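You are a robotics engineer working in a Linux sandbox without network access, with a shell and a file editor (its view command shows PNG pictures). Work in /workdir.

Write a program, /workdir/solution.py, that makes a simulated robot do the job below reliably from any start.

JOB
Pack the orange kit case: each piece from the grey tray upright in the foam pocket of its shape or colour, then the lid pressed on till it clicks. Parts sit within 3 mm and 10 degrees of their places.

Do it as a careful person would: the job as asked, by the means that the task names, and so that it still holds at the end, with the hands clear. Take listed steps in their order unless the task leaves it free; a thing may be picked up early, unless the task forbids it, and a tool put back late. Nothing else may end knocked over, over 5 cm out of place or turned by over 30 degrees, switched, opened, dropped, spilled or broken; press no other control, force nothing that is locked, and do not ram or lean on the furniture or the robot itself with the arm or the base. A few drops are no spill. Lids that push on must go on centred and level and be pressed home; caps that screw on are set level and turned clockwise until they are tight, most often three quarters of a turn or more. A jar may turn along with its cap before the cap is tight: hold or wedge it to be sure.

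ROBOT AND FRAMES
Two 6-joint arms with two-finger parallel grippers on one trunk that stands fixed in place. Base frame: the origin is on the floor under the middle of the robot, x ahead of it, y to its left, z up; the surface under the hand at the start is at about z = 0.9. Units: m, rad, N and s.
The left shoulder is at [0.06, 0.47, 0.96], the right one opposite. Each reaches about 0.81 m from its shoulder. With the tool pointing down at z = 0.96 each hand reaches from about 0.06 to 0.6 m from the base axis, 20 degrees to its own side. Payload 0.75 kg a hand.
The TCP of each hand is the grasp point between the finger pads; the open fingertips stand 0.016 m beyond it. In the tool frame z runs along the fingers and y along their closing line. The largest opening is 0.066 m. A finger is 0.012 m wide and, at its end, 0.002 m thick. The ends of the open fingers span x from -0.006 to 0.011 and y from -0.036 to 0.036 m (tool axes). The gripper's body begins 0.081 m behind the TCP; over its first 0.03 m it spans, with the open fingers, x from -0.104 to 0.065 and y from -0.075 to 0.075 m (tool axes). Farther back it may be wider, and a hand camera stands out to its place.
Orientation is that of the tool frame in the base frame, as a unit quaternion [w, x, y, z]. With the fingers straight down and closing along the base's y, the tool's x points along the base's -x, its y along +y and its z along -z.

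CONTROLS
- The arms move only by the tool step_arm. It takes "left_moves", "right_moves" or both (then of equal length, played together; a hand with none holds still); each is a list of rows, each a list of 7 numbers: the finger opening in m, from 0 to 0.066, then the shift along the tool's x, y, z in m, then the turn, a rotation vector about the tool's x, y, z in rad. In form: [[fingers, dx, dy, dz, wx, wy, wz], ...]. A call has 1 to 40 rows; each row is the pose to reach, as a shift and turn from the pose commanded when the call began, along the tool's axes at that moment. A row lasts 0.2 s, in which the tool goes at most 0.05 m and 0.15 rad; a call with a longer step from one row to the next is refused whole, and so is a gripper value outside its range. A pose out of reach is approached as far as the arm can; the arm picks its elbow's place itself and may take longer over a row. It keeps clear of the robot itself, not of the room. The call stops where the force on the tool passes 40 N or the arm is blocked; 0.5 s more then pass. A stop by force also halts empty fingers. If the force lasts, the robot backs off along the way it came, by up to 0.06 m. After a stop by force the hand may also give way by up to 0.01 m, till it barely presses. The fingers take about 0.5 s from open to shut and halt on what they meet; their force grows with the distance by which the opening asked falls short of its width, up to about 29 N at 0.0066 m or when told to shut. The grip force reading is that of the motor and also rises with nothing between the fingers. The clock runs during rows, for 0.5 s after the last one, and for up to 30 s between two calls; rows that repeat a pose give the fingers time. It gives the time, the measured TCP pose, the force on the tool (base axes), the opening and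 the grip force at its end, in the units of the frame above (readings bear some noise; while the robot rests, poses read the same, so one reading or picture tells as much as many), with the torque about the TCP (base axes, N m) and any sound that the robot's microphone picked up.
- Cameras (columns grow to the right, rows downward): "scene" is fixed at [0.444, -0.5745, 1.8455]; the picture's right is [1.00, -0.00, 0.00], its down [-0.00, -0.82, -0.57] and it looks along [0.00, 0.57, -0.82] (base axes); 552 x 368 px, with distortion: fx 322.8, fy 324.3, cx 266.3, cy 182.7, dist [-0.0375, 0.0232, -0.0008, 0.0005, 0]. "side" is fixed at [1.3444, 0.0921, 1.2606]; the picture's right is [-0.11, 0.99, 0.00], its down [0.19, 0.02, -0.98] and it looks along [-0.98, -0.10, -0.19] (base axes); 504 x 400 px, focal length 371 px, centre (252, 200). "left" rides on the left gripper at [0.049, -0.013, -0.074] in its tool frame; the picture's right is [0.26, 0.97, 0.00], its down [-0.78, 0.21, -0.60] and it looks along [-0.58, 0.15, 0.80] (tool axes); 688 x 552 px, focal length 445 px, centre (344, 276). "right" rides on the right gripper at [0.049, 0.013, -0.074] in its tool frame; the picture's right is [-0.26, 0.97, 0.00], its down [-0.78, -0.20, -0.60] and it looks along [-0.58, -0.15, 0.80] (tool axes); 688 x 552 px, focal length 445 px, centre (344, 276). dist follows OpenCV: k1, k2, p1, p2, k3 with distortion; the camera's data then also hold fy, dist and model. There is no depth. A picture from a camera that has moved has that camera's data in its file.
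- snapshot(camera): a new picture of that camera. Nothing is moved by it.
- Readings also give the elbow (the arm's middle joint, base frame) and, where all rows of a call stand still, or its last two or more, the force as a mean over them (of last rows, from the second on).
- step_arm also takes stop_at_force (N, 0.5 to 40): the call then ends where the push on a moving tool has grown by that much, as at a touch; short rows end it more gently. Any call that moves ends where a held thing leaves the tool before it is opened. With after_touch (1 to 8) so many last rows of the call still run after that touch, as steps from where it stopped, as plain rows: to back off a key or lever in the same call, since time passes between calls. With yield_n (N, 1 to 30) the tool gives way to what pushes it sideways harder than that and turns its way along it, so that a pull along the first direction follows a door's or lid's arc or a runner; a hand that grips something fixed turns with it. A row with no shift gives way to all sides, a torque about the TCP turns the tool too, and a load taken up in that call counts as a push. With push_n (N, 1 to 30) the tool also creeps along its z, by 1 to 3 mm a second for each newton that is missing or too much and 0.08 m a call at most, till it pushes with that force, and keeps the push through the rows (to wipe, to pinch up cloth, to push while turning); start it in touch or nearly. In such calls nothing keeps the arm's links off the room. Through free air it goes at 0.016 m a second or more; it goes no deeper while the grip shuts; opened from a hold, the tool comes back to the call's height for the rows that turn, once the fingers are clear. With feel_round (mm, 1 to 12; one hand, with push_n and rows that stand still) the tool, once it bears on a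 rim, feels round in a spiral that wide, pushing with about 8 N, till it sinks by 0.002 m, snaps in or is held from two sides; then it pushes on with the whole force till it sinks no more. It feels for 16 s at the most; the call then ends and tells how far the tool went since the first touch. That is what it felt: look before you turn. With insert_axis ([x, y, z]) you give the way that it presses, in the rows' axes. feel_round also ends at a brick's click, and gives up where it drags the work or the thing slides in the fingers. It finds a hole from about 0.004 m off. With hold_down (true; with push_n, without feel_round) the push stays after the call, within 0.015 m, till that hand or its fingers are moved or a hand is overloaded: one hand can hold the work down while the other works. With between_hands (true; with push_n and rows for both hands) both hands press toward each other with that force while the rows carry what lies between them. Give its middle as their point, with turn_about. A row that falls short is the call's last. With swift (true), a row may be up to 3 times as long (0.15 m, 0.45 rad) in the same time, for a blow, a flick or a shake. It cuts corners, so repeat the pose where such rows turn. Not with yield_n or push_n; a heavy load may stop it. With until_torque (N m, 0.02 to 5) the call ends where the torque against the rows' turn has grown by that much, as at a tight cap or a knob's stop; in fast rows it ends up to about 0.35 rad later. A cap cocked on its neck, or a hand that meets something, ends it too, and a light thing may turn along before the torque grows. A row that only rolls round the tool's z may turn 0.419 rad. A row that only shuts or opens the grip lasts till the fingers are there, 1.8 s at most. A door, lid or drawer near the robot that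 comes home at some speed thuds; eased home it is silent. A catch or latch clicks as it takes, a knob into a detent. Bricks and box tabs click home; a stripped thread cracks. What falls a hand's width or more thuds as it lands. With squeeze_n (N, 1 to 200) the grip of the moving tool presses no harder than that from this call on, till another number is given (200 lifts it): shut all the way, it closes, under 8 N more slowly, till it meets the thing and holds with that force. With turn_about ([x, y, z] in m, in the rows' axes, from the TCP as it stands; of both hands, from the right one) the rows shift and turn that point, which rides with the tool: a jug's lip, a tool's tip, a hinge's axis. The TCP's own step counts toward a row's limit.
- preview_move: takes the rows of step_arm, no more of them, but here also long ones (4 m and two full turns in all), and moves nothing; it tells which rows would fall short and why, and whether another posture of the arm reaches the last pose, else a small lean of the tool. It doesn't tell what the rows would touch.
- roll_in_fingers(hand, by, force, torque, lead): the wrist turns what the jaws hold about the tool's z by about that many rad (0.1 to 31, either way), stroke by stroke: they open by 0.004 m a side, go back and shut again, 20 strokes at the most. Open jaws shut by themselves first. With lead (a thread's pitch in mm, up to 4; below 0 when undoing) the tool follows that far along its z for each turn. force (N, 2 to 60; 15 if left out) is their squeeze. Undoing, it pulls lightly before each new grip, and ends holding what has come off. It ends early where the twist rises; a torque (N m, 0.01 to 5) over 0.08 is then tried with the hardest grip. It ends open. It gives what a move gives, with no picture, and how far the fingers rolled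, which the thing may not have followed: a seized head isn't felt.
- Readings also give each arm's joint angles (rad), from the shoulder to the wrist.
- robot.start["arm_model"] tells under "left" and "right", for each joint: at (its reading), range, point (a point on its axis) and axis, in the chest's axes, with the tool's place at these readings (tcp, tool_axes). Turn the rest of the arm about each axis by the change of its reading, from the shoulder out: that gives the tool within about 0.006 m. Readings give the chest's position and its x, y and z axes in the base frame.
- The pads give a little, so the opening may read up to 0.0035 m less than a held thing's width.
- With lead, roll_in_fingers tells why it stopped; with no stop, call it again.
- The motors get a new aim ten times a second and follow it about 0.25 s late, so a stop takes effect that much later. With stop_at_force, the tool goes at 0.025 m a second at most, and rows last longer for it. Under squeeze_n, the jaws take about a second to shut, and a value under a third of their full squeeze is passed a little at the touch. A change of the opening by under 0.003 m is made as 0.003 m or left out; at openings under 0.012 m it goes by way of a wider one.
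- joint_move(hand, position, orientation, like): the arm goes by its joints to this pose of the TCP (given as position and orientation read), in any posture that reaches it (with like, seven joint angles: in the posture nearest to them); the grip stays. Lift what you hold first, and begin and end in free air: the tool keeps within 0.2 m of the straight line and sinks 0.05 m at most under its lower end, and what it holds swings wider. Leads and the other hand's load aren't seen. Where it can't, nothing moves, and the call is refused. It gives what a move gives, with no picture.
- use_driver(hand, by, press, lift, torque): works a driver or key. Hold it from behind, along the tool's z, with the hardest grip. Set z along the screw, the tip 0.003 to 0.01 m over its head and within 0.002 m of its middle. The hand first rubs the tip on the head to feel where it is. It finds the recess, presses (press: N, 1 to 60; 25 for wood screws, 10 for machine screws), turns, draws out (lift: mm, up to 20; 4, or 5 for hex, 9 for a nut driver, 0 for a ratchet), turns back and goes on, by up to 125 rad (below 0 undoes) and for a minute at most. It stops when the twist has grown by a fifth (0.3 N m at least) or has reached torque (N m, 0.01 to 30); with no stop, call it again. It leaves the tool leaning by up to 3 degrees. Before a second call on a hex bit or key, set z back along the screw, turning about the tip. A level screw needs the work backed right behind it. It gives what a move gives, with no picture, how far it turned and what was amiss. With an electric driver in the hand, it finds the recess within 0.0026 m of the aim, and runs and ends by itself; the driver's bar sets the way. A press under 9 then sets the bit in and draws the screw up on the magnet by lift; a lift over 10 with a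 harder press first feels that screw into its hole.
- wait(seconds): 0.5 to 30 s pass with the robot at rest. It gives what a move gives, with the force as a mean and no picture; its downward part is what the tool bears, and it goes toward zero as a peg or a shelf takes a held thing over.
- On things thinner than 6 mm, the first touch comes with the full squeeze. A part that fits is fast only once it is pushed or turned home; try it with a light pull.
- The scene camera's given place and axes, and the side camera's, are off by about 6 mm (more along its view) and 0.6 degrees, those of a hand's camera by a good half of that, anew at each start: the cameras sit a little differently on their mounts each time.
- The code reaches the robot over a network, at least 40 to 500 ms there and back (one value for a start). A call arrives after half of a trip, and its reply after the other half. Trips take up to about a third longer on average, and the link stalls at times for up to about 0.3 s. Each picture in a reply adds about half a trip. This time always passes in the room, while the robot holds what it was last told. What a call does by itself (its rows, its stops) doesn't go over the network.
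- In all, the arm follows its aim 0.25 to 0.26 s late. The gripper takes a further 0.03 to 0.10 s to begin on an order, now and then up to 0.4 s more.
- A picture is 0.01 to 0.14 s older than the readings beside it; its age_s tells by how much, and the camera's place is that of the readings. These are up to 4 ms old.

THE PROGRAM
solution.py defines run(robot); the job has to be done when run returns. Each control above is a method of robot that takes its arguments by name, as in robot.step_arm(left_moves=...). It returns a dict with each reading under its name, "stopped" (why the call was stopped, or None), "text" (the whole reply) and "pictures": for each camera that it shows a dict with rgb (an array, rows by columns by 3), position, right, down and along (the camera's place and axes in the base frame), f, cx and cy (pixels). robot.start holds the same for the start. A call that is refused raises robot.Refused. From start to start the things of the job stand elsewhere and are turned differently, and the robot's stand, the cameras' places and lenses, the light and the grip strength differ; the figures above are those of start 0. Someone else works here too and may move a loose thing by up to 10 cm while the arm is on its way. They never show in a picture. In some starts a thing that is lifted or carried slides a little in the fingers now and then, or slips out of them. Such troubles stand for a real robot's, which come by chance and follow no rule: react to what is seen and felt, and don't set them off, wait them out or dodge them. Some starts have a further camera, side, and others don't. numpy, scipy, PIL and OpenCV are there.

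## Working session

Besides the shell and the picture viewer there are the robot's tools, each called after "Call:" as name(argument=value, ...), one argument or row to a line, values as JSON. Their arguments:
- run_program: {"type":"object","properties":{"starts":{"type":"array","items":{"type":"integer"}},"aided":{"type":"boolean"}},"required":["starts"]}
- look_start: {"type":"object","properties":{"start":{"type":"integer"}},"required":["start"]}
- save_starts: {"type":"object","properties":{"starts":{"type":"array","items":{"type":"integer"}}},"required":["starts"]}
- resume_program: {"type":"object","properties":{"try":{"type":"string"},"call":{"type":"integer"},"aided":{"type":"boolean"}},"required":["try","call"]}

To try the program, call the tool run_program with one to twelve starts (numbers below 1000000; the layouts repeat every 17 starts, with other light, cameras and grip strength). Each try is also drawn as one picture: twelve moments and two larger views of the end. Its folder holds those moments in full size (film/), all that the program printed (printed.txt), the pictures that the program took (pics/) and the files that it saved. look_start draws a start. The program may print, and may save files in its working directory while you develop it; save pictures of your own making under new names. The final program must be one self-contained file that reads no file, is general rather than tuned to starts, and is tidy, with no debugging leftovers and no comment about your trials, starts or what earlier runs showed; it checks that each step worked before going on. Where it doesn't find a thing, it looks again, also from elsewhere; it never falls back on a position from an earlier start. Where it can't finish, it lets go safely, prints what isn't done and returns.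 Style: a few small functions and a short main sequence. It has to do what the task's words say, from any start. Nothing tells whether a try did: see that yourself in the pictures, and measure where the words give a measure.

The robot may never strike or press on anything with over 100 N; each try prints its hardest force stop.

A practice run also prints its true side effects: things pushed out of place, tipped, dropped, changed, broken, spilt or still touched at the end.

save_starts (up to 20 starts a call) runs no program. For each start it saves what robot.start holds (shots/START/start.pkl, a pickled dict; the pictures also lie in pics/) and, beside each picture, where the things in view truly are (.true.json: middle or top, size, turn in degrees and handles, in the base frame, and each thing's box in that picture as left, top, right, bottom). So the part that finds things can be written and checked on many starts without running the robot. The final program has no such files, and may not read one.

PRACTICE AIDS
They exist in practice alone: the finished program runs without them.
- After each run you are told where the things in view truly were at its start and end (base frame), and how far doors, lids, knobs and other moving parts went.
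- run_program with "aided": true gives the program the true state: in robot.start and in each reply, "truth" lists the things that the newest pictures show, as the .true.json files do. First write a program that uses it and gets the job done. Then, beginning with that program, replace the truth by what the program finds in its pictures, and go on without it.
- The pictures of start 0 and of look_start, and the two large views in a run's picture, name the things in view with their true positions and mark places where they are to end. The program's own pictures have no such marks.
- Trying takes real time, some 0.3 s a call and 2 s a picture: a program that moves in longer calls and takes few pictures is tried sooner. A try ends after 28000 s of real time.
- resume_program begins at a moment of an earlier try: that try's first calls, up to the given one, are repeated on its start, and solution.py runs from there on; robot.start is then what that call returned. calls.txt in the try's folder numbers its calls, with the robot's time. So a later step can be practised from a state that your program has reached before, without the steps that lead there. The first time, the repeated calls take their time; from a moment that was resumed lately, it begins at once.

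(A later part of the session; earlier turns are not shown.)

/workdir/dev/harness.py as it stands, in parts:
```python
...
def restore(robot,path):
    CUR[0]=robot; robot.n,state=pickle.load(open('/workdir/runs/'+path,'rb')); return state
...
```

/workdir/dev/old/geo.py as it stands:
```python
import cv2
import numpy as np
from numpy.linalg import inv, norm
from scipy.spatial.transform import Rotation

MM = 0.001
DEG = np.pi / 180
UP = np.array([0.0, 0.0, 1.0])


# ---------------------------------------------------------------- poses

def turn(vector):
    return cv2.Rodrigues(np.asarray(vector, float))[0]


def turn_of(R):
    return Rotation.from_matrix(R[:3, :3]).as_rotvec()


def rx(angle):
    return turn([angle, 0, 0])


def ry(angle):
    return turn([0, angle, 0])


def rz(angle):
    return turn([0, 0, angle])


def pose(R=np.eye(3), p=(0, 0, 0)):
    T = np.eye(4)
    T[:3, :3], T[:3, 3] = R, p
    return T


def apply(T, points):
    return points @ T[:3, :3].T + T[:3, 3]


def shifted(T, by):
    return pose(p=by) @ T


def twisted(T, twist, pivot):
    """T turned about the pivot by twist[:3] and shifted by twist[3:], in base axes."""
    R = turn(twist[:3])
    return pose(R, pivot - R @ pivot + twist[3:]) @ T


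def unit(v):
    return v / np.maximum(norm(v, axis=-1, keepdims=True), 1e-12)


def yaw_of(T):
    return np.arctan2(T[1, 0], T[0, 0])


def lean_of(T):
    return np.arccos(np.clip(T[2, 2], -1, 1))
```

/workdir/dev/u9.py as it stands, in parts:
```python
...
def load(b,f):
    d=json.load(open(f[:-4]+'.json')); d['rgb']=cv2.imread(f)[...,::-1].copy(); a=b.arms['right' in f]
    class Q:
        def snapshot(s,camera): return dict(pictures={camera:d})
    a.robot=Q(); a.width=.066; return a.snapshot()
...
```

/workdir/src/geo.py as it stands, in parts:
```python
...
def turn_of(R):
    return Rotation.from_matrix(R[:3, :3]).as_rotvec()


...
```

Call:
resume_program(
  try="021_start0",
  call=71,
  aided=true,
)

```text
start 0: the program ran to its end; ended at 169 s after 21 calls; force stops 0; side effects: tc lid is still touched; picture: runs/022_start0/film.png
truly, at the start (base frame, m): trial meter middle [0.52, 0.402, 0.927], turned -90.0 degrees; spare battery pack middle [0.423, 0.212, 0.929], turned 16.0 degrees; sealant bottle middle [0.364, 0.484, 0.926], turned 164.0 degrees; pipe union middle [0.488, 0.303, 0.927], turned 18.0 degrees; pipe union middle [0.425, 0.36, 0.927], turned 96.0 degrees; hot line transmitter middle [0.523, 0.246, 0.93], turned 139.0 degrees; cold line transmitter middle [0.461, 0.458, 0.93], turned 98.0 degrees; radio module middle [0.43, 0.41, 0.93], turned 149.0 degrees; orange case lid middle [0.541, -0.264, 0.938], turned 63.0 degrees; kit goods tray middle [0.475, 0.332, 0.905], turned -90.0 degrees; flash button middle [0.627, -0.543, 0.943], slid to -0.0 (shut 0.0, open 0.002); orange kit case middle [0.515, 0.02, 0.915], turned -90.0 degrees; programmer lid middle [0.7, -0.5, 0.959], turned to -0.0 degrees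 (shut 0.0, open 105.0)
truly, at the end (base frame, m): trial meter middle [0.52, 0.402, 0.927], turned -90.0 degrees; spare battery pack middle [0.423, 0.212, 0.929], turned 16.0 degrees; sealant bottle middle [0.364, 0.484, 0.926], turned 164.0 degrees; pipe union middle [0.488, 0.303, 0.927], turned 18.0 degrees; pipe union middle [0.425, 0.36, 0.927], turned 96.0 degrees; hot line transmitter middle [0.523, 0.246, 0.93], turned 139.0 degrees; cold line transmitter middle [0.461, 0.458, 0.93], turned 98.0 degrees; radio module middle [0.43, 0.41, 0.93], turned 149.0 degrees; orange case lid middle [0.518, 0.022, 0.96], turned 90.0 degrees; orange kit case middle [0.518, 0.022, 0.915], turned -90.0 degrees; display lens middle [0.678, -0.138, 0.904], turned 145.0 degrees; white probe lead middle [0.744, -0.014, 0.905]; probe lead plug middle [0.749, -0.085, 0.905], turned 176.0 degrees; brass check valve middle [0.755, 0.15, 0.925], turned 92.0 degrees; grey printed turbine body middle [0.781, -0.057, 0.921], turned 96.0 degrees; kit goods tray middle [0.475, 0.332, 0.905], turned -90.0 degrees
truly, parts that move: flash button slides from 0 (shut) to 2 (open) mm: -0 at the start, -0 to -0 on the way, -0 at the end; programmer lid turns from 0 (shut) to 105 (open) degrees: -0 at the start, -0 to -0 on the way, -0 at the end
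reading vs picture [-0.1  0.1  0.1  0.3 -1.3 -1.2]
OBS 0.64 410 0.54 544 [-3.2 -0.6 36.4] [0.  0.3 0.6] (array([516.,  17., 972.]), 91.0, 0) (array([515.,  20., 915.]), -90.0, 0)
off [-3.2 -0.6 36.4] [0.  0.3 0.6] [ 2.1  1.4 -2.3] []
3.3206669859627906
off [ 2.7  1.8 40.7] [-3.2  2.4  0. ] [ 4.7  4.4 -1.6] []
reading vs picture [-0.2  0.1  0.   0.4 -1.5 -1.1]
off [ 3.   3.6 34.1] [-3.3  2.4  0. ] [ 4.6  3.9 -0.9] []
OBS 0.75 185 0.44 519 [ 5.4  5.5 35.4] [-2.9  2.3  0.6] (array([510.,  23., 969.]), 90.0, 4) (array([515.,  20., 915.]), -90.0, 0)
off [ 0.8  4.7 33.7] [-2.7  2.5  0.3] [-4.  -1.4 -2.6] []
OBS 0.77 197 0.44 517 [ 6.   8.6 36.7] [-2.3  2.   1.4] (array([509.,  21., 968.]), 90.0, 4) (array([515.,  20., 915.]), -90.0, 0)
off [ 0.2  1.5 26.3] [ 0.  -0.1  0.2] [-4.4 -2.2 -0.3] []
OBS 0.75 277 0.46 535 [-0.7 -0.3 24.8] [-0.3  0.3 -0.2] (array([514.,  18., 961.]), 90.0, 0) (array([514.,  19., 915.]), -90.0, 0)
CK in call 86 t 155.4
off [ 2.393  0.092 26.145] [-0.481 -1.341  0.175] [ 0.1 -2.2  6.5] []
dq [-0.008 -0.008  0.003 -0.001 -0.009 -0.008] [-0.13, 0.19, 0.05]
off [ 3.517 -0.471 26.15 ] [-0.959 -2.309 -0.105] [-5.  -4.6  9.2] []
dq [-0.007  0.011 -0.008 -0.015 -0.    -0.003] [-0.04, 0.12, 0.13]
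off [ 4.666 -1.719 26.079] [-1.868 -3.132 -0.227] [-3.1 -2.4 14.4] []
dq [-0.006  0.03  -0.018 -0.026  0.009  0.007] [-0.02, 0.25, 0.22]
off [ 7.026 -3.611 25.84 ] [-2.21  -3.844  0.154] [-6.7 -6.8 16.3] []
dq [-0.004  0.026  0.007 -0.03  -0.006  0.001] [0.17, 0.17, -0.07]
off [ 9.174 -5.877 24.999] [-2.837 -4.673 -0.2  ] [-4.6 -5.7 21.1] ['heard: snap']
dq [ 0.     0.037  0.014 -0.036 -0.001  0.002] [0.01, 0.14, 0.21]
OBS 0.71 248 0.37 524 [ 3.7  0.8 24.7] [-0.3 -0.1 -0.3] (array([518.,  22., 960.]), 90.0, 0) (array([518.,  22., 915.]), -90.0, 0)
40.56663274765015
```

```bash
cd /workdir/dev; python - <<'E'
from harness import *
from task import *
class R: pass
np.set_printoptions(precision=2)
M={'left':[],'right':[]}
for s in range(17):
    r=R(); r.start=pickle.load(open(f'../shots/{s}/start.pkl','rb'))
    for h in M:
        a=Arm(r,h); M[h].append(np.r_[a.mount[:3,3]/MM,turn_of(a.mount)/DEG])
for h in M: print(h,np.mean(M[h],0),np.std(M[h],0)); print(np.array(M[h])[:4])
b,place=restore(r,'021_start0/ck_hover.pkl')
for a in b.arms: print(a.mount[:3,3]/MM,turn_of(a.mount)/DEG,a.q)
print(r.start['text'])
print(json.load(open('../start0/pics/000_right.json')))
E
```

```text
left [ 48.59 -12.79 -74.05 -31.17 -23.99  72.41] [0.18 0.14 0.19 0.06 0.07 0.05]
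[[ 48.74 -12.76 -74.16 -31.16 -24.02  72.39]
 [ 48.71 -12.6  -74.09 -31.22 -24.16  72.42]
 [ 48.56 -12.91 -73.98 -31.19 -23.94  72.43]
 [ 48.79 -12.95 -74.31 -31.18 -24.11  72.41]]
right [ 48.7   12.68 -73.28 -25.69 -33.38 100.82] [0.49 0.41 0.16 0.06 0.08 0.07]
[[ 47.8   12.64 -73.33 -25.67 -33.53 100.75]
 [ 49.23  12.92 -73.38 -25.75 -33.43 100.95]
 [ 49.15  12.87 -73.35 -25.55 -33.44 100.74]
 [ 48.73  12.22 -73.07 -25.67 -33.39 100.92]]
[ 48.74 -12.76 -74.16] [-31.16 -24.02  72.39] [-0.59  0.03  1.47 -0.44  1.15 -0.27]
[ 47.8   12.64 -73.33] [-25.67 -33.53 100.75] [ 0.61  0.84  0.67  0.76  1.18 -1.12]
time_s: 0.0
left_position: [0.2875, 0.2073, 1.1391]
left_orientation: [-0.006, 0.001, 1.0, 0.007]
left_ft_force: [0.0, -0.3, 0.1]
left_torque: [-0.02, 0.03, -0.01]
left_gripper_width: 0.0659
left_grip_force: 0.0
left_joint angles: [0.857, 0.009, 0.0, 1.295, 0.0, 1.857, 0.855]
left_elbow: [0.1009, 0.423, 1.259]
right_position: [0.284, -0.0522, 1.1169]
right_orientation: [-0.005, -0.003, 1.0, -0.009]
right_ft_force: [-0.1, 0.4, 0.5]
right_torque: [0.0, -0.01, -0.02]
right_gripper_width: 0.0659
right_grip_force: 0.0
right_joint angles: [1.079, 0.56, 0.0, 0.548, 0.002, 2.054, 1.072]
right_elbow: [0.1591, -0.2851, 1.183]
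chest position: [0.0001, 0.0001, 0.9599]
chest axes: [[1.0, 0.0, 0.0], [0.0, 1.0, 0.0], [0.0, 0.0, 1.0]]
{'position': [0.2536, -0.4577, 1.2302], 'right': [0.2542, 0.9671, -0.0043], 'down': [0.7859, -0.204, 0.5837], 'along': [0.5637, -0.1518, -0.8119], 'f': 445.2, 'cx': 344.0, 'cy': 276.0, 'age_s': 0.098}
```

```bash
cd /workdir; ls -la . src dev; wc -l src/*.py; cat src/geo.py src/shape.py src/things.py
```

```text
.:
total 48
drwxr-xr-x 10 agent agent 4096 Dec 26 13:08 .
drwxr-xr-x 22 root  root  4096 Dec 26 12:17 ..
drwxr-xr-x  2 agent agent 4096 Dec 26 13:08 __pycache__
drwxr-xr-x  4 agent agent 4096 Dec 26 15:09 dev
-rw-r--r--  1 agent agent  648 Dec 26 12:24 mont.py
drwxr-xr-x  2 agent agent 4096 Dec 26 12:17 pics
drwxr-xr-x 26 agent agent 4096 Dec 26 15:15 runs
drwxr-xr-x 19 agent agent 4096 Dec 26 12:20 shots
-rw-r--r--  1 agent agent 2225 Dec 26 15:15 solution.py
drwxr-xr-x  3 agent agent 4096 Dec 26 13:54 src
drwxr-xr-x  3 agent agent 4096 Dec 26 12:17 start0
drwxr-xr-x  2 agent agent 4096 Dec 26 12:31 v

dev:
total 112
drwxr-xr-x  4 agent agent  4096 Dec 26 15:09 .
drwxr-xr-x 10 agent agent  4096 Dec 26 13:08 ..
drwxr-xr-x  2 agent agent  4096 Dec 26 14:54 __pycache__
-rw-r--r--  1 agent agent 10885 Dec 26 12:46 case_P.pkl
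-rw-r--r--  1 agent agent  3091 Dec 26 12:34 exp.py
-rw-r--r--  1 agent agent  1709 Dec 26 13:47 exp_pack.py
-rw-r--r--  1 agent agent  1640 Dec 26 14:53 harness.py
-rw-r--r--  1 agent agent  1918 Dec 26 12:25 kin.py
-rw-r--r--  1 agent agent 19175 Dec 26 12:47 kin0.pkl
drwxr-xr-x  2 agent agent  4096 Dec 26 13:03 old
-rw-r--r--  1 agent agent   774 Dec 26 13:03 u1.py
-rw-r--r--  1 agent agent   513 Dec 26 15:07 u10.py
-rw-r--r--  1 agent agent   586 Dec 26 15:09 u11.py
-rw-r--r--  1 agent agent   275 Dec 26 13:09 u2.py
-rw-r--r--  1 agent agent  1036 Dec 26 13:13 u3.py
-rw-r--r--  1 agent agent  1870 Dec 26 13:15 u4.py
-rw-r--r--  1 agent agent   576 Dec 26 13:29 u5.py
-rw-r--r--  1 agent agent   471 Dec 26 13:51 u6.py
-rw-r--r--  1 agent agent   220 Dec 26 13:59 u7.py
-rw-r--r--  1 agent agent   775 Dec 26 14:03 u8.py
-rw-r--r--  1 agent agent   991 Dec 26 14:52 u9.py
-rw-r--r--  1 agent agent  1205 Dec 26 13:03 util.py

src:
total 104
drwxr-xr-x  3 agent agent  4096 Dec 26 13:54 .
drwxr-xr-x 10 agent agent  4096 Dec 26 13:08 ..
drwxr-xr-x  2 agent agent  4096 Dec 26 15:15 __pycache__
-rw-r--r--  1 agent agent 11299 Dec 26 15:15 arm.py
-rw-r--r--  1 agent agent  9479 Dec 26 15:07 bench.py
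-rw-r--r--  1 agent agent  3315 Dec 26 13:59 calib.py
-rw-r--r--  1 agent agent  4419 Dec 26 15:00 find.py
-rw-r--r--  1 agent agent  1537 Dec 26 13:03 geo.py
-rw-r--r--  1 agent agent  5275 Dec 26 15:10 handle.py
-rw-r--r--  1 agent agent  4315 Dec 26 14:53 plan.py
-rw-r--r--  1 agent agent  9035 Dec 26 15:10 see.py
-rw-r--r--  1 agent agent  5108 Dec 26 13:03 shape.py
-rw-r--r--  1 agent agent  5164 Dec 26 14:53 task.py
-rw-r--r--  1 agent agent  4362 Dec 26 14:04 things.py
  215 src/arm.py
  184 src/bench.py
   62 src/calib.py
   75 src/find.py
   77 src/geo.py
  113 src/handle.py
   78 src/plan.py
  175 src/see.py
   97 src/shape.py
   98 src/task.py
   74 src/things.py
 1248 total
import copy
from collections import namedtuple

import cv2
import numpy as np
from numpy.linalg import inv, norm
from scipy.optimize import least_squares
from scipy.spatial.transform import Rotation

MM = 0.001
DEG = np.pi / 180
UP = np.array([0.0, 0.0, 1.0])
TABLE = 0.9


# ---------------------------------------------------------------- poses

def turn(vector):
    return cv2.Rodrigues(np.asarray(vector, float))[0]


def turn_of(R):
    return Rotation.from_matrix(R[:3, :3]).as_rotvec()


def rx(angle):
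    return turn([angle, 0, 0])


def ry(angle):
    return turn([0, angle, 0])


def rz(angle):
    return turn([0, 0, angle])


def pose(R=np.eye(3), p=(0, 0, 0)):
    T = np.eye(4)
    T[:3, :3], T[:3, 3] = R, p
    return T


def apply(T, points):
    return points @ T[:3, :3].T + T[:3, 3]


def shifted(T, by):
    return pose(p=by) @ T


def twisted(T, twist, pivot):
    """T turned about the pivot by twist[:3] and shifted by twist[3:], in base axes."""
    R = turn(twist[:3])
    return pose(R, pivot - R @ pivot + twist[3:]) @ T


def twist_between(A, B, pivot):
    """The twist about the pivot that takes A to B."""
    D = B @ inv(A)
    return np.r_[turn_of(D), apply(D, pivot) - pivot]


def unit(v):
    return v / np.maximum(norm(v, axis=-1, keepdims=True), 1e-12)


def yaw_of(T):
    return np.arctan2(T[1, 0], T[0, 0])


def lean_of(T):
    return np.arccos(np.clip(T[2, 2], -1, 1))


def levelled(T, height=None):
    return pose(rz(yaw_of(T)), [T[0, 3], T[1, 3], T[2, 3] if height is None else height])
from geo import *
# ---------------------------------------------------------------- shapes

COLOURS = ["red", "blue", "green", "yellow", "brass", "orange", "black", "foam", "white", "grey"]


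def outline(size, at=(0, 0), inset=0.0):
    """Corners of a circle (one number: its diameter) or of a rectangle, in mm."""
    if np.isscalar(size):
        a = np.arange(32) * np.pi / 16
        return np.c_[np.cos(a), np.sin(a)] * (size / 2 - inset) * 1.003 + at
    return np.array([[1, 1], [-1, 1], [-1, -1], [1, -1]]) * (np.array(size) / 2 - inset) + at


class Solid:
    """A convex prism between two polygons (mm), grown by a bevel; flat ones are mere marks."""

    def __init__(self, colour, foot, top, bevel=0.0):
        self.colour, self.bevel = colour, bevel * MM
        self.foot, self.top = foot * MM, top * MM
        self.flat = np.allclose(foot, top)
        along = np.roll(self.top, -1, 0) - self.top
        self.cap = unit(np.cross(along[0], along[1]))
        self.sides = unit(np.cross(along, self.cap if self.flat else self.top - self.foot))
        self.normals = np.vstack([self.sides, self.cap, -self.cap])
        self.corners = np.vstack([self.foot, self.top])
        self.offsets = (self.corners @ self.normals.T).max(0) + 0.55 * self.bevel

    def edges(self, spacing):
        """Rows of point, direction, both faces' normals, sharpness, bevel and colour along the edges."""
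        rows, n = [], len(self.top)
        for i in range(n):
            side = self.sides[i]
            lines = [(self.top[i], self.top[(i + 1) % n], self.cap, side, True)]
            if not self.flat:
                lines += [(self.foot[i], self.foot[(i + 1) % n], -self.cap, side, True),
                          (self.foot[i], self.top[i], self.sides[i - 1], side, n < 8)]
            for a, b, one, other, sharp in lines:
                count = int(norm(b - a) / spacing + 0.7071) or 1
                rest = [*unit(b - a), *one, *other, -1 if self.flat else sharp, self.bevel, COLOURS.index(self.colour)]
                rows += [[*(a + (b - a) * (k + 0.5) / count), *rest] for k in range(count)]
        return rows


def prism(colour, size, z0, z1=None, at=(0, 0), bevel=0.0, top=None, axes=np.eye(3)):
    ends = [(size, z0 + bevel), (top or size, z0 if z1 is None else z1 - bevel)]
    foot, head = (np.insert(outline(s, at, bevel), 2, z, axis=1) @ axes.T for s, z in ends)
    return Solid(colour, foot, head, bevel)


class Shape:
    """What a thing looks like: solids in its own frame, whose origin is the middle of its foot."""

    def __init__(self, solids, spacing=1.5):
        self.solids = [s for s in solids if not s.flat]
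        self.edges = np.array([row for s in solids for row in s.edges(spacing * MM)])
        self.corners = np.vstack([s.corners for s in self.solids])
        self.centre = (self.corners.min(0) + self.corners.max(0)) / 2
        self.radius = norm(self.corners - self.centre, axis=1).max() + 2 * MM

    def contour(self, eye):
        """Points on the edges that an eye sees, their outward normals, colours, and which are creases."""
        e = self.edges
        ray = unit(e[:, :3] - eye)
        one, other = (ray * e[:, 6:9]).sum(1) < 0, (ray * e[:, 9:12]).sum(1) < 0
        crease = one & other & (e[:, 12] > 0)
        keep = np.where(e[:, 12] < 0, one, (one != other) | crease)
        e, ray, crease = e[keep], ray[keep], crease[keep]
        middle = unit(e[:, 6:9] * (e[:, 12:13] >= 0) + e[:, 9:12])
        out = unit(np.cross(e[:, 3:6], ray))
        out *= np.where((out * middle).sum(1) < 0, -1, 1)[:, None]
        points = e[:, :3] + e[:, 13:14] * np.where(crease[:, None], middle, out)
        seen = ~self.hides(eye, points)
        return points[seen], out[seen], e[seen, 14].astype(int), crease[seen]

    def hides(self, eye, points, grow=-0.3 * MM):
        """Which points lie behind or inside this shape, seen from the eye."""
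        hidden = np.zeros(len(points), bool)
        near = np.flatnonzero(norm(np.cross(unit(points - eye), self.centre - eye), axis=1) < self.radius)
        for solid in self.solids if len(near) else ():
            rate = (points[near] - eye) @ solid.normals.T
            t = (solid.offsets + grow - solid.normals @ eye) / np.where(rate == 0, 1e-12, rate)
            enter, leave = np.where(rate < 0, t, 0).max(1), np.where(rate >= 0, t, 1).min(1)
            hidden[near] |= enter < np.minimum(leave, 1)
        return hidden

    def distance(self, points):
        """How far points in the shape's frame are from it, its solids taken as boxes and cylinders."""
        nearest = np.full(len(points), np.inf)
        for solid in self.solids:
            low, high = solid.corners.min(0) - solid.bevel, solid.corners.max(0) + solid.bevel
            off = abs(points - (low + high) / 2)
            if len(solid.top) > 4 and solid.cap[2] > 0.9:
                off[:, :2] = norm(off[:, :2], axis=1, keepdims=True) * [1, 0]
            off -= (high - low) / 2
            nearest = np.minimum(nearest, norm(np.maximum(off, 0), axis=1) + np.minimum(off.max(1), 0))
        return nearest
from shape import *
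# ---------------------------------------------------------------- the kit (sizes in mm)

FOAM_TOP, POCKET_FLOOR, LID_SEAT = 30, 10, 24
STANDING = np.eye(3)
FALLEN = [ry(lean * DEG) for lean in (90, 70, 110, 45, 22, 180)]
ROLLED = [rx(lean * DEG) for lean in (90, 60, 25)]


class Kind:
    """A sort of thing.

    folds: how often it looks alike in a full turn (24 for round things); rests: how it may lie if not upright;
    marks: patches that give it away, as colour, place and size; grips: yaw, width and place.
    """

    def __init__(self, name, solids, folds, rests, marks, grips=(), spacing=1.5):
        self.name, self.shape, self.folds = name, Shape(solids, spacing), folds
        self.rests, self.marks, self.grips = rests, marks, grips

    def resting(self, rest, yaw, floor):
        low = min((s.corners @ rest[2]).min() - s.bevel for s in self.shape.solids)
        return pose(rz(yaw) @ rest, [0, 0, floor - low])


def transmitter(name, colour):
    solids = [prism("black", 23, 0, 12.6, bevel=1), prism("grey", 24, 11.6, 25, bevel=0.7),
              prism(colour, 20.8, 24, 46.5, bevel=1.5), prism("black", 11.7, 45.5, 52, bevel=1)]
    return Kind(name, solids, 24, FALLEN, [(colour, (0, 0, 36), 22)], [(0, 21, (0, 0, 36))])


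def case_solids():
    def patch(colour, size, x, y):
        return prism(colour, size, FOAM_TOP, at=(x, y))

    half = np.array([[56, -14], [56, 14], [26, 14], [26, 21], [-26, 21], [-26, 14]])
    cross = np.insert(np.vstack([half, -half]) + [-48, 38], 2, FOAM_TOP, axis=1)
    return [prism("orange", (236, 150), 0, LID_SEAT, bevel=1), prism("foam", (228, 142), 23, FOAM_TOP, bevel=0.4),
            patch("black", 35.8, -90, -30), patch("black", 35.8, -42, -30), patch("black", (24, 24), 90, -30),
            patch("red", 34.2, 4, -30), patch("foam", 27.7, 4, -30), patch("red", (40.2, 11.2), 4, -58),
            patch("blue", 34.2, 47, -30), patch("foam", 27.7, 47, -30), patch("blue", (40.2, 11.2), 47, -58),
            Solid("black", cross, cross), patch("black", (38, 22), 42, 38), patch("black", 30.8, 90, 38)]


def meter_solids():
    def tube(colour, diameter, x0, x1, bevel):
        return prism(colour, diameter, x0, x1, at=(-13, 0), bevel=bevel, axes=ry(90 * DEG))

    return [prism("black", (49.5, 39.5), 0, 46, bevel=1.5), prism("white", (38, 18), 46, at=(0, 4)),
            tube("brass", 22, -42.5, 42.5, 0), tube("blue", 26, 42.5, 55, 1), tube("blue", 26, -55, -42.5, 1)]


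CASE = Kind("case", case_solids(), 1, [],
            [("red", (4, -50, 30), 27), ("blue", (47, -50, 30), 27), ("foam", (0, 0, 30), 180)], spacing=2.5)
LID = Kind("lid", [prism("orange", (236, 150), 0, 46, bevel=0.5), prism("black", (89.6, 13.6), 60, 72, bevel=2),
                   *(prism("black", (12, 13.8), 46, 61, at=(x, 0), bevel=0.5) for x in (-39, 39))],
           2, [], [("black", (0, 0, 64), 42), ("orange", (0, 0, 40), 200)],
           [(0, 14, (x, 0, 65)) for x in (0, -10, -20)], spacing=3)
METER = Kind("meter", meter_solids(), 2, ROLLED + FALLEN[4:],
             [("blue", (49, 0, 13), 20), ("blue", (-49, 0, 13), 20)], [(0, 40, (0, 0, 35)), (90, 50, (0, 0, 38))])
BATTERY = Kind("battery", [prism("green", (36, 20), 0, 50, bevel=1.5)], 2, ROLLED + FALLEN[:5],
               [("green", (0, 0, 25), 38)], [(0, 20, (0, 0, 37)), (90, 36, (0, 0, 37))])
BOTTLE = Kind("sealant", [prism("yellow", 29, 0, 35.6, bevel=1), prism("white", 29.4, 9, 26.7),
                          prism("yellow", 28, 35.1, 42, top=16), prism("white", 16, 41, 52, bevel=1)],
              24, FALLEN, [("yellow", (0, 0, 35), 22)], [(0, 29, (0, 0, 29))])
RADIO = Kind("radio", [prism("white", (22, 22), 0, 45, bevel=1.5), prism("black", 8, 44, 53, bevel=1)],
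             4, FALLEN, [("black", (0, 0, 49), 9), ("white", (0, 0, 23), 32)], [(0, 22, (0, 0, 35))])
UNION = Kind("union", [prism("brass", 34.2, 0, 14.5, bevel=1), prism("brass", 25.8, 12.5, 16.5, bevel=0.7),
                       prism("brass", 20.6, 14.5, 46, bevel=0.5), prism("black", 15, 46)],
             24, FALLEN, [("brass", (0, 0, 18), 34)], [(0, 21, (0, 0, 35))])
HOT, COLD = transmitter("hot transmitter", "red"), transmitter("cold transmitter", "blue")

POCKETS = [(METER, -48, 38), (BATTERY, 42, 38), (BOTTLE, 90, 38),
           (HOT, 4, -30), (COLD, 47, -30), (RADIO, 90, -30), (UNION, -42, -30), (UNION, -90, -30)]
```

```bash
cd /workdir; cat src/see.py src/find.py
```

```text
from things import *
# ---------------------------------------------------------------- seeing

Match = namedtuple("Match", "T quality count information")


def step(x, low, high):
    return np.clip((x - low) / (high - low), 0, 1)


def colour_maps(rgb):
    """How well each pixel agrees with each of COLOURS, from 0 to 1."""
    hue, saturation, value = cv2.split(cv2.cvtColor(rgb, cv2.COLOR_RGB2HSV))
    saturation *= value / (value + 12)
    vivid, tinted, pale = step(saturation, 0.3, 0.48), step(saturation, 0.19, 0.34), step(saturation, 0.36, 0.2)

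    def near(centre, width):
        return step(abs((hue - centre + 180) % 360 - 180), width + 7, width)

    return [near(0, 9) * vivid, near(218, 16) * vivid, near(138, 18) * tinted, near(50, 7) * vivid,
            near(31, 11) * tinted, near(19, 8) * vivid,
            step(value, 110, 50) * step(saturation, 0.5, 0.3), step(value, 130, 85) * step(saturation, 0.5, 0.3),
            pale * step(value, 70, 120), pale * step(value, 30, 60)]


def balanced(rgb):
    """The picture with the cast of its bright, pale parts taken out."""
    some = rgb[::4, ::4].reshape(-1, 3)
    high, low = some.max(1), some.min(1)
    pale = some[(high < 252) & (low > 110) & (high - low < 0.2 * high)]
    if len(pale) < 200:
        return rgb
    white = np.median(pale[pale.sum(1) >= np.percentile(pale.sum(1), 60)], axis=0)
    return rgb * (white.mean() / white)


def sample(image, at):
    flat = at.astype(np.float32).reshape(-1, at.shape[-2], 2)
    values = cv2.remap(image, flat, None, cv2.INTER_LINEAR, borderMode=cv2.BORDER_REPLICATE)
    return values.reshape(at.shape[:-1] + image.shape[2:])


class View:
    """One picture, with the camera's pose T and a mask of the pixels that the fingers leave free."""

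    def __init__(self, picture):
        self.f, self.centre = picture["f"], np.array([picture["cx"], picture["cy"]]) - 0.5
        axes = np.c_[picture["right"], picture["down"], picture["along"]]
        self.T = pose(Rotation.from_matrix(axes).as_matrix(), picture["position"])
        self.picture, rgb = picture, picture["rgb"]
        if "dist" in picture:
            K = np.array([[self.f, 0, self.centre[0]], [0, self.f, self.centre[1]], [0, 0, 1]])
            lens = K.copy()
            lens[1, 1] = picture.get("fy", self.f)
            rgb = cv2.undistort(rgb, lens, np.asarray(picture["dist"], float), None, K)
        rgb = balanced(rgb.astype(np.float32))
        self.blurred = {s: cv2.GaussianBlur(rgb, (0, 0), 0.7 * s) for s in (1, 2, 4)}
        self.colours = (255 * np.array(colour_maps(self.blurred[1]))).astype(np.uint8)
        self.free = np.zeros(rgb.shape[:2], np.uint8)
        self.free[3:-3, 3:-3] = 1

    def placed(self, T):
        """The same picture, taken as seen from the camera pose T."""
        view = copy.copy(self)
        view.T = T
        return view

    def pixels(self, points):
        local = apply(inv(self.T), points)
        return local[..., :2] / np.maximum(local[..., 2:], 0.004) * self.f + self.centre

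    def point_at(self, pixel, height):
        ray = self.T[:3, :3] @ np.append((pixel - self.centre) / self.f, 1)
        return self.T[:3, 3] + ray * (height - self.T[2, 3]) / min(ray[2], -0.01)

    def is_free(self, pixels):
        inside = np.clip(pixels + 0.5, 0, np.array(self.free.shape[::-1]) - 1).astype(int)
        return self.free[inside[..., 1], inside[..., 0]] > 0

    def cover(self, corners, margin):
        hull = cv2.convexHull(self.pixels(corners).astype(np.int32))
        cv2.fillConvexPoly(self.free, hull, 0)
        cv2.polylines(self.free, [hull], True, 0, 2 * margin)

    def contour(self, shape, T, others=()):
        """The visible edge points of a shape at pose T: places, pixels, pixel normals, colours, creases."""
        eye = self.T[:3, 3]
        points, out, colour, crease = shape.contour(apply(inv(T), eye))
        points, out = apply(T, points), out @ T[:3, :3].T
        pixels = self.pixels(points)
        seen = self.is_free(pixels)
        for other, at in others:
            back, grow = inv(at), 2 * MM if other.radius < 0.1 else -0.8 * MM
            seen[seen] = ~other.hides(apply(back, eye), apply(back, points[seen]), grow)
        normals = unit((out @ self.T[:3, :3])[:, :2])
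        return points[seen], pixels[seen], normals[seen], colour[seen], crease[seen]

    def edge_strength(self, at, normals, colour, crease, scale):
        """The contrast across edges at these pixels, and how well the colours beside them agree."""
        image, across = self.blurred[scale], normals[:, None] * scale
        change = sample(image, at + 0.7 * across) - sample(image, at - 0.7 * across)
        dark = ((colour == COLOURS.index("black")) | (colour == COLOURS.index("foam"))) & ~crease
        contrast = np.where(dark[:, None], np.maximum(change.sum(-1), 0) / 3 ** 0.5, norm(change, axis=-1))
        layers = self.colours.reshape(-1, self.free.shape[1])
        at = np.clip(at, 0, np.array(self.free.shape[::-1]) - 1) + (colour[:, None] * [0, len(self.free)])[:, None]
        across = normals[:, None] * (1.5 + scale)
        inside, outside = sample(layers, at - across) / 255, sample(layers, at + across) / 255
        vivid = (colour < COLOURS.index("black")) & ~crease
        return contrast, inside * (1 - 0.8 * outside * vivid[:, None])


def edge_score(contrast, agreement):
    return contrast / (contrast + 10) * (0.15 + 0.85 * agreement)


def best_shift(view, contour, reach, scale):
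    """The shift in the picture, within reach, at which a contour matches best, and its score."""
    _, pixels, normals, colour, crease = (x[::len(contour[0]) // 100 + 1] for x in contour)
    line = np.arange(-(reach // scale), reach // scale + 1) * scale
    shifts = np.stack(np.meshgrid(line, line), -1).reshape(-1, 2)
    at = pixels[:, None] + shifts
    scores = edge_score(*view.edge_strength(at, normals, colour, crease, scale))
    score = np.where(view.is_free(at), scores, 0.2).mean(0) * (1 - 0.1 * (shifts ** 2).sum(1) / reach ** 2)
    return shifts[score.argmax()], score.max()


def nearest_edges(view, contour, reach, scale):
    """For each contour point: how far along its normal the edge lies, and how sure that is."""
    _, pixels, normals, colour, crease = contour
    line = np.arange(-reach, reach + 0.1, scale / 2)
    at = pixels[:, None] + normals[:, None] * line[:, None]
    contrast, agreement = view.edge_strength(at, normals, colour, crease, scale)
    left, middle, right = contrast[:, :-2], contrast[:, 1:-1], contrast[:, 2:]
    score = edge_score(middle, agreement[:, 1:-1]) * (middle >= left) * (middle > right) * view.is_free(at[:, 1:-1])
    best = np.arange(len(at)), (score * (1 - 0.5 * (line[1:-1] / reach) ** 2)).argmax(1)
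    vertex = (right - left)[best] / np.maximum((2 * middle - left - right)[best], 1e-6) / 2
    return line[1:-1][best[1]] + np.clip(vertex, -0.5, 0.5) * scale / 2, score[best]


def edge_rows(view, contour, pivot, reach, scale):
    """For each contour point: how it moves with a twist, how far it is off, how sure that is, its weight."""
    points, _, normals, _, crease = contour
    if reach > 12:
        offset, sure = normals @ best_shift(view, contour, reach, scale)[0], np.full(len(points), 0.5)
    else:
        offset, sure = nearest_edges(view, contour, reach, scale)
    local = apply(inv(view.T), points)
    slope = np.c_[normals, -(normals * local[:, :2]).sum(1) / local[:, 2]] * view.f / local[:, 2:] @ view.T[:3, :3].T
    return np.c_[np.cross(points - pivot, slope), slope, offset, sure, np.where(crease, 0.3, 1)]


def fit(views, shape, start, spread, others=(), reach=0, pivot=None):
    """Move a shape from a start pose until its edges lie on those in the views.

    spread: how far off the start may be, as a twist about the pivot; reach: the same in pixels.
    """
    pivot = apply(start, shape.centre) if pivot is None else pivot
    twist, T, prior = np.zeros(6), start, np.diag(np.asarray(spread, float) ** -2.0)
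    coarse = [(reach, 2 if reach < 30 else 4)] * (reach > 12) + [(12, 2)] * (reach > 6)
    for width, scale in coarse + [(6, 2), (5, 1), (3.5, 1), (2.5, 1), (2.5, 1)]:
        contours = [(view, view.contour(shape, T, others)) for view in views]
        rows = [edge_rows(view, c, pivot + twist[3:], width, scale) for view, c in contours if len(c[0]) >= 12]
        if not rows:
            return Match(start, 0.0, 0, prior)
        rows = np.vstack(rows)
        J, (offset, sure, worth) = rows[:, :6], rows[:, 6:].T
        change, tolerance = np.zeros(6), 0.35 * width
        for _ in range(4):
            weight = sure * worth / (tolerance ** 2 + (offset - J @ change) ** 2)
            information = J.T * weight @ J + prior
            change = np.linalg.solve(information, J.T * weight @ offset - prior @ twist)
        twist += change
        T = twisted(start, twist, pivot)
    support = sure / (1 + ((offset - J @ change) / 1.5) ** 4)
    return Match(T, np.average(support, weights=worth), len(J), information)
from see import *
# ---------------------------------------------------------------- spotting

def on_bench(point):
    return 0.15 < point[0] < 0.82 and abs(point[1]) < 0.68


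def blobs(view, colour, size, height):
    """Middles of the patches of a colour that are about that large, if they lie at that height."""
    mask = cv2.morphologyEx((view.colours[COLOURS.index(colour)] > 127) * view.free, cv2.MORPH_OPEN, np.ones((2, 2)))
    _, _, stats, middles = cv2.connectedComponentsWithStats(mask)
    for area, middle in zip(stats[1:, cv2.CC_STAT_AREA], middles[1:]):
        if area > 5 and on_bench(point := view.point_at(middle, height)):
            expected = size * view.f / norm(point - view.T[:3, 3])
            if 0.45 < area ** 0.5 / expected < 1.6:
                yield middle


def guesses(view, kind, rest, pixel, place, floor):
    """Poses of a kind in one way of resting, turned all round, that have a place of it at this pixel."""
    round_and_upright = kind.folds == 24 and rest is STANDING
    span = 360 // kind.folds if rest is STANDING and kind is not METER else 360
    for yaw in [0] if round_and_upright else range(0, span, 10 if kind.shape.radius > 0.1 else 20):
        T = kind.resting(rest, yaw * DEG, floor)
        point = apply(T, place)
        yield shifted(T, view.point_at(pixel, point[2]) - point)


def spot(view, kind, others=(), upright=True):
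    """The matches of a kind of thing in a view, the best first: upright on the bench, or else lying anyhow."""
    shape, matches = kind.shape, []
    rests, floor = ([STANDING], TABLE + 0.003 * (shape.radius < 0.1)) if upright else (kind.rests + [STANDING], TABLE + 0.01)
    spread = [0.02, 0.02, 0.2, 0.01, 0.01, 0.002] if upright else [0.25, 0.25, 0.25, 0.015, 0.015, 0.015]
    for colour, place, size in kind.marks:
        for pixel in blobs(view, colour, size * MM, floor + 0.03):
            ranked = []
            for T in (T for rest in rests for T in guesses(view, kind, rest, pixel, np.array(place) * MM, floor)):
                contour, away = view.contour(shape, T, others), norm(T[:3, 3] - view.T[:3, 3])
                if len(contour[0]) > 40:
                    reach = int(np.clip(0.3 * shape.radius * view.f / away, 6, 48))
                    shift, score = best_shift(view, contour, reach, 2 if reach < 18 else 4)
                    centre = apply(T, shape.centre)
                    ranked.append((score, shifted(T, view.point_at(view.pixels(centre) + shift, centre[2]) - centre)))
            for score, T in sorted(ranked, key=lambda r: -r[0])[:3 if upright else 8]:
                if score > 0.2:
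                    matches.append(fit([view], shape, T, spread, others, 8))
    return sorted(matches, key=lambda m: -m.quality)


def lettered_end_up(view, T):
    """A fallen battery's pose with its lettered end as its top; None if the view shows neither end."""
    face = np.array([[(x, y, 50) for x in range(-13, 14)] for y in range(-5, 6)]) * MM
    poses = [T, T @ pose(rx(np.pi), 50 * MM * UP)]
    for facing, other in (poses, poses[::-1]):
        pixels = view.pixels(apply(facing, face))
        if apply(inv(facing), view.T[:3, 3])[2] - 50 * MM > 0.3 * norm(view.T[:3, 3] - T[:3, 3]) and view.is_free(pixels).all():
            dull, bright = np.percentile(sample(view.blurred[1], pixels)[..., 0], [20, 90])
            print("DBG letters", dull, bright)
            return facing if bright - dull > 18 + 0.2 * dull else other
    return None


def bare_table(view, case):
    """Points of bare table on the robot's side of the case, each with the radius that is bare round it."""
    cell = 0.004
    x, y = np.meshgrid(np.arange(-0.26, 0, cell), np.arange(-0.26, 0.26, cell), indexing="ij")
    points = np.stack([x + case[0, 3], y + case[1, 3], np.full(x.shape, TABLE)], -1)
    pixels = view.pixels(points)
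    light = np.log(sample(view.blurred[1], pixels).min(-1) + 10)
    smooth = np.hypot(*np.gradient(light)) < 0.1
    bare = smooth & view.is_free(pixels) & (light > np.percentile(light, 85) - 0.6)
    _, patches = cv2.connectedComponents(np.pad(bare, 1).astype(np.uint8), connectivity=4)
    beside = patches[1:-1, 1:-1][(abs(x + 0.11) < 0.02) & (abs(y) < 0.1)]
    radius = cv2.distanceTransform(((patches > 0) & (patches == np.bincount(beside).argmax())).astype(np.uint8), cv2.DIST_L2, 5)
    return points[(radius := radius[1:-1, 1:-1]) > 0], radius[radius > 0] * cell
```

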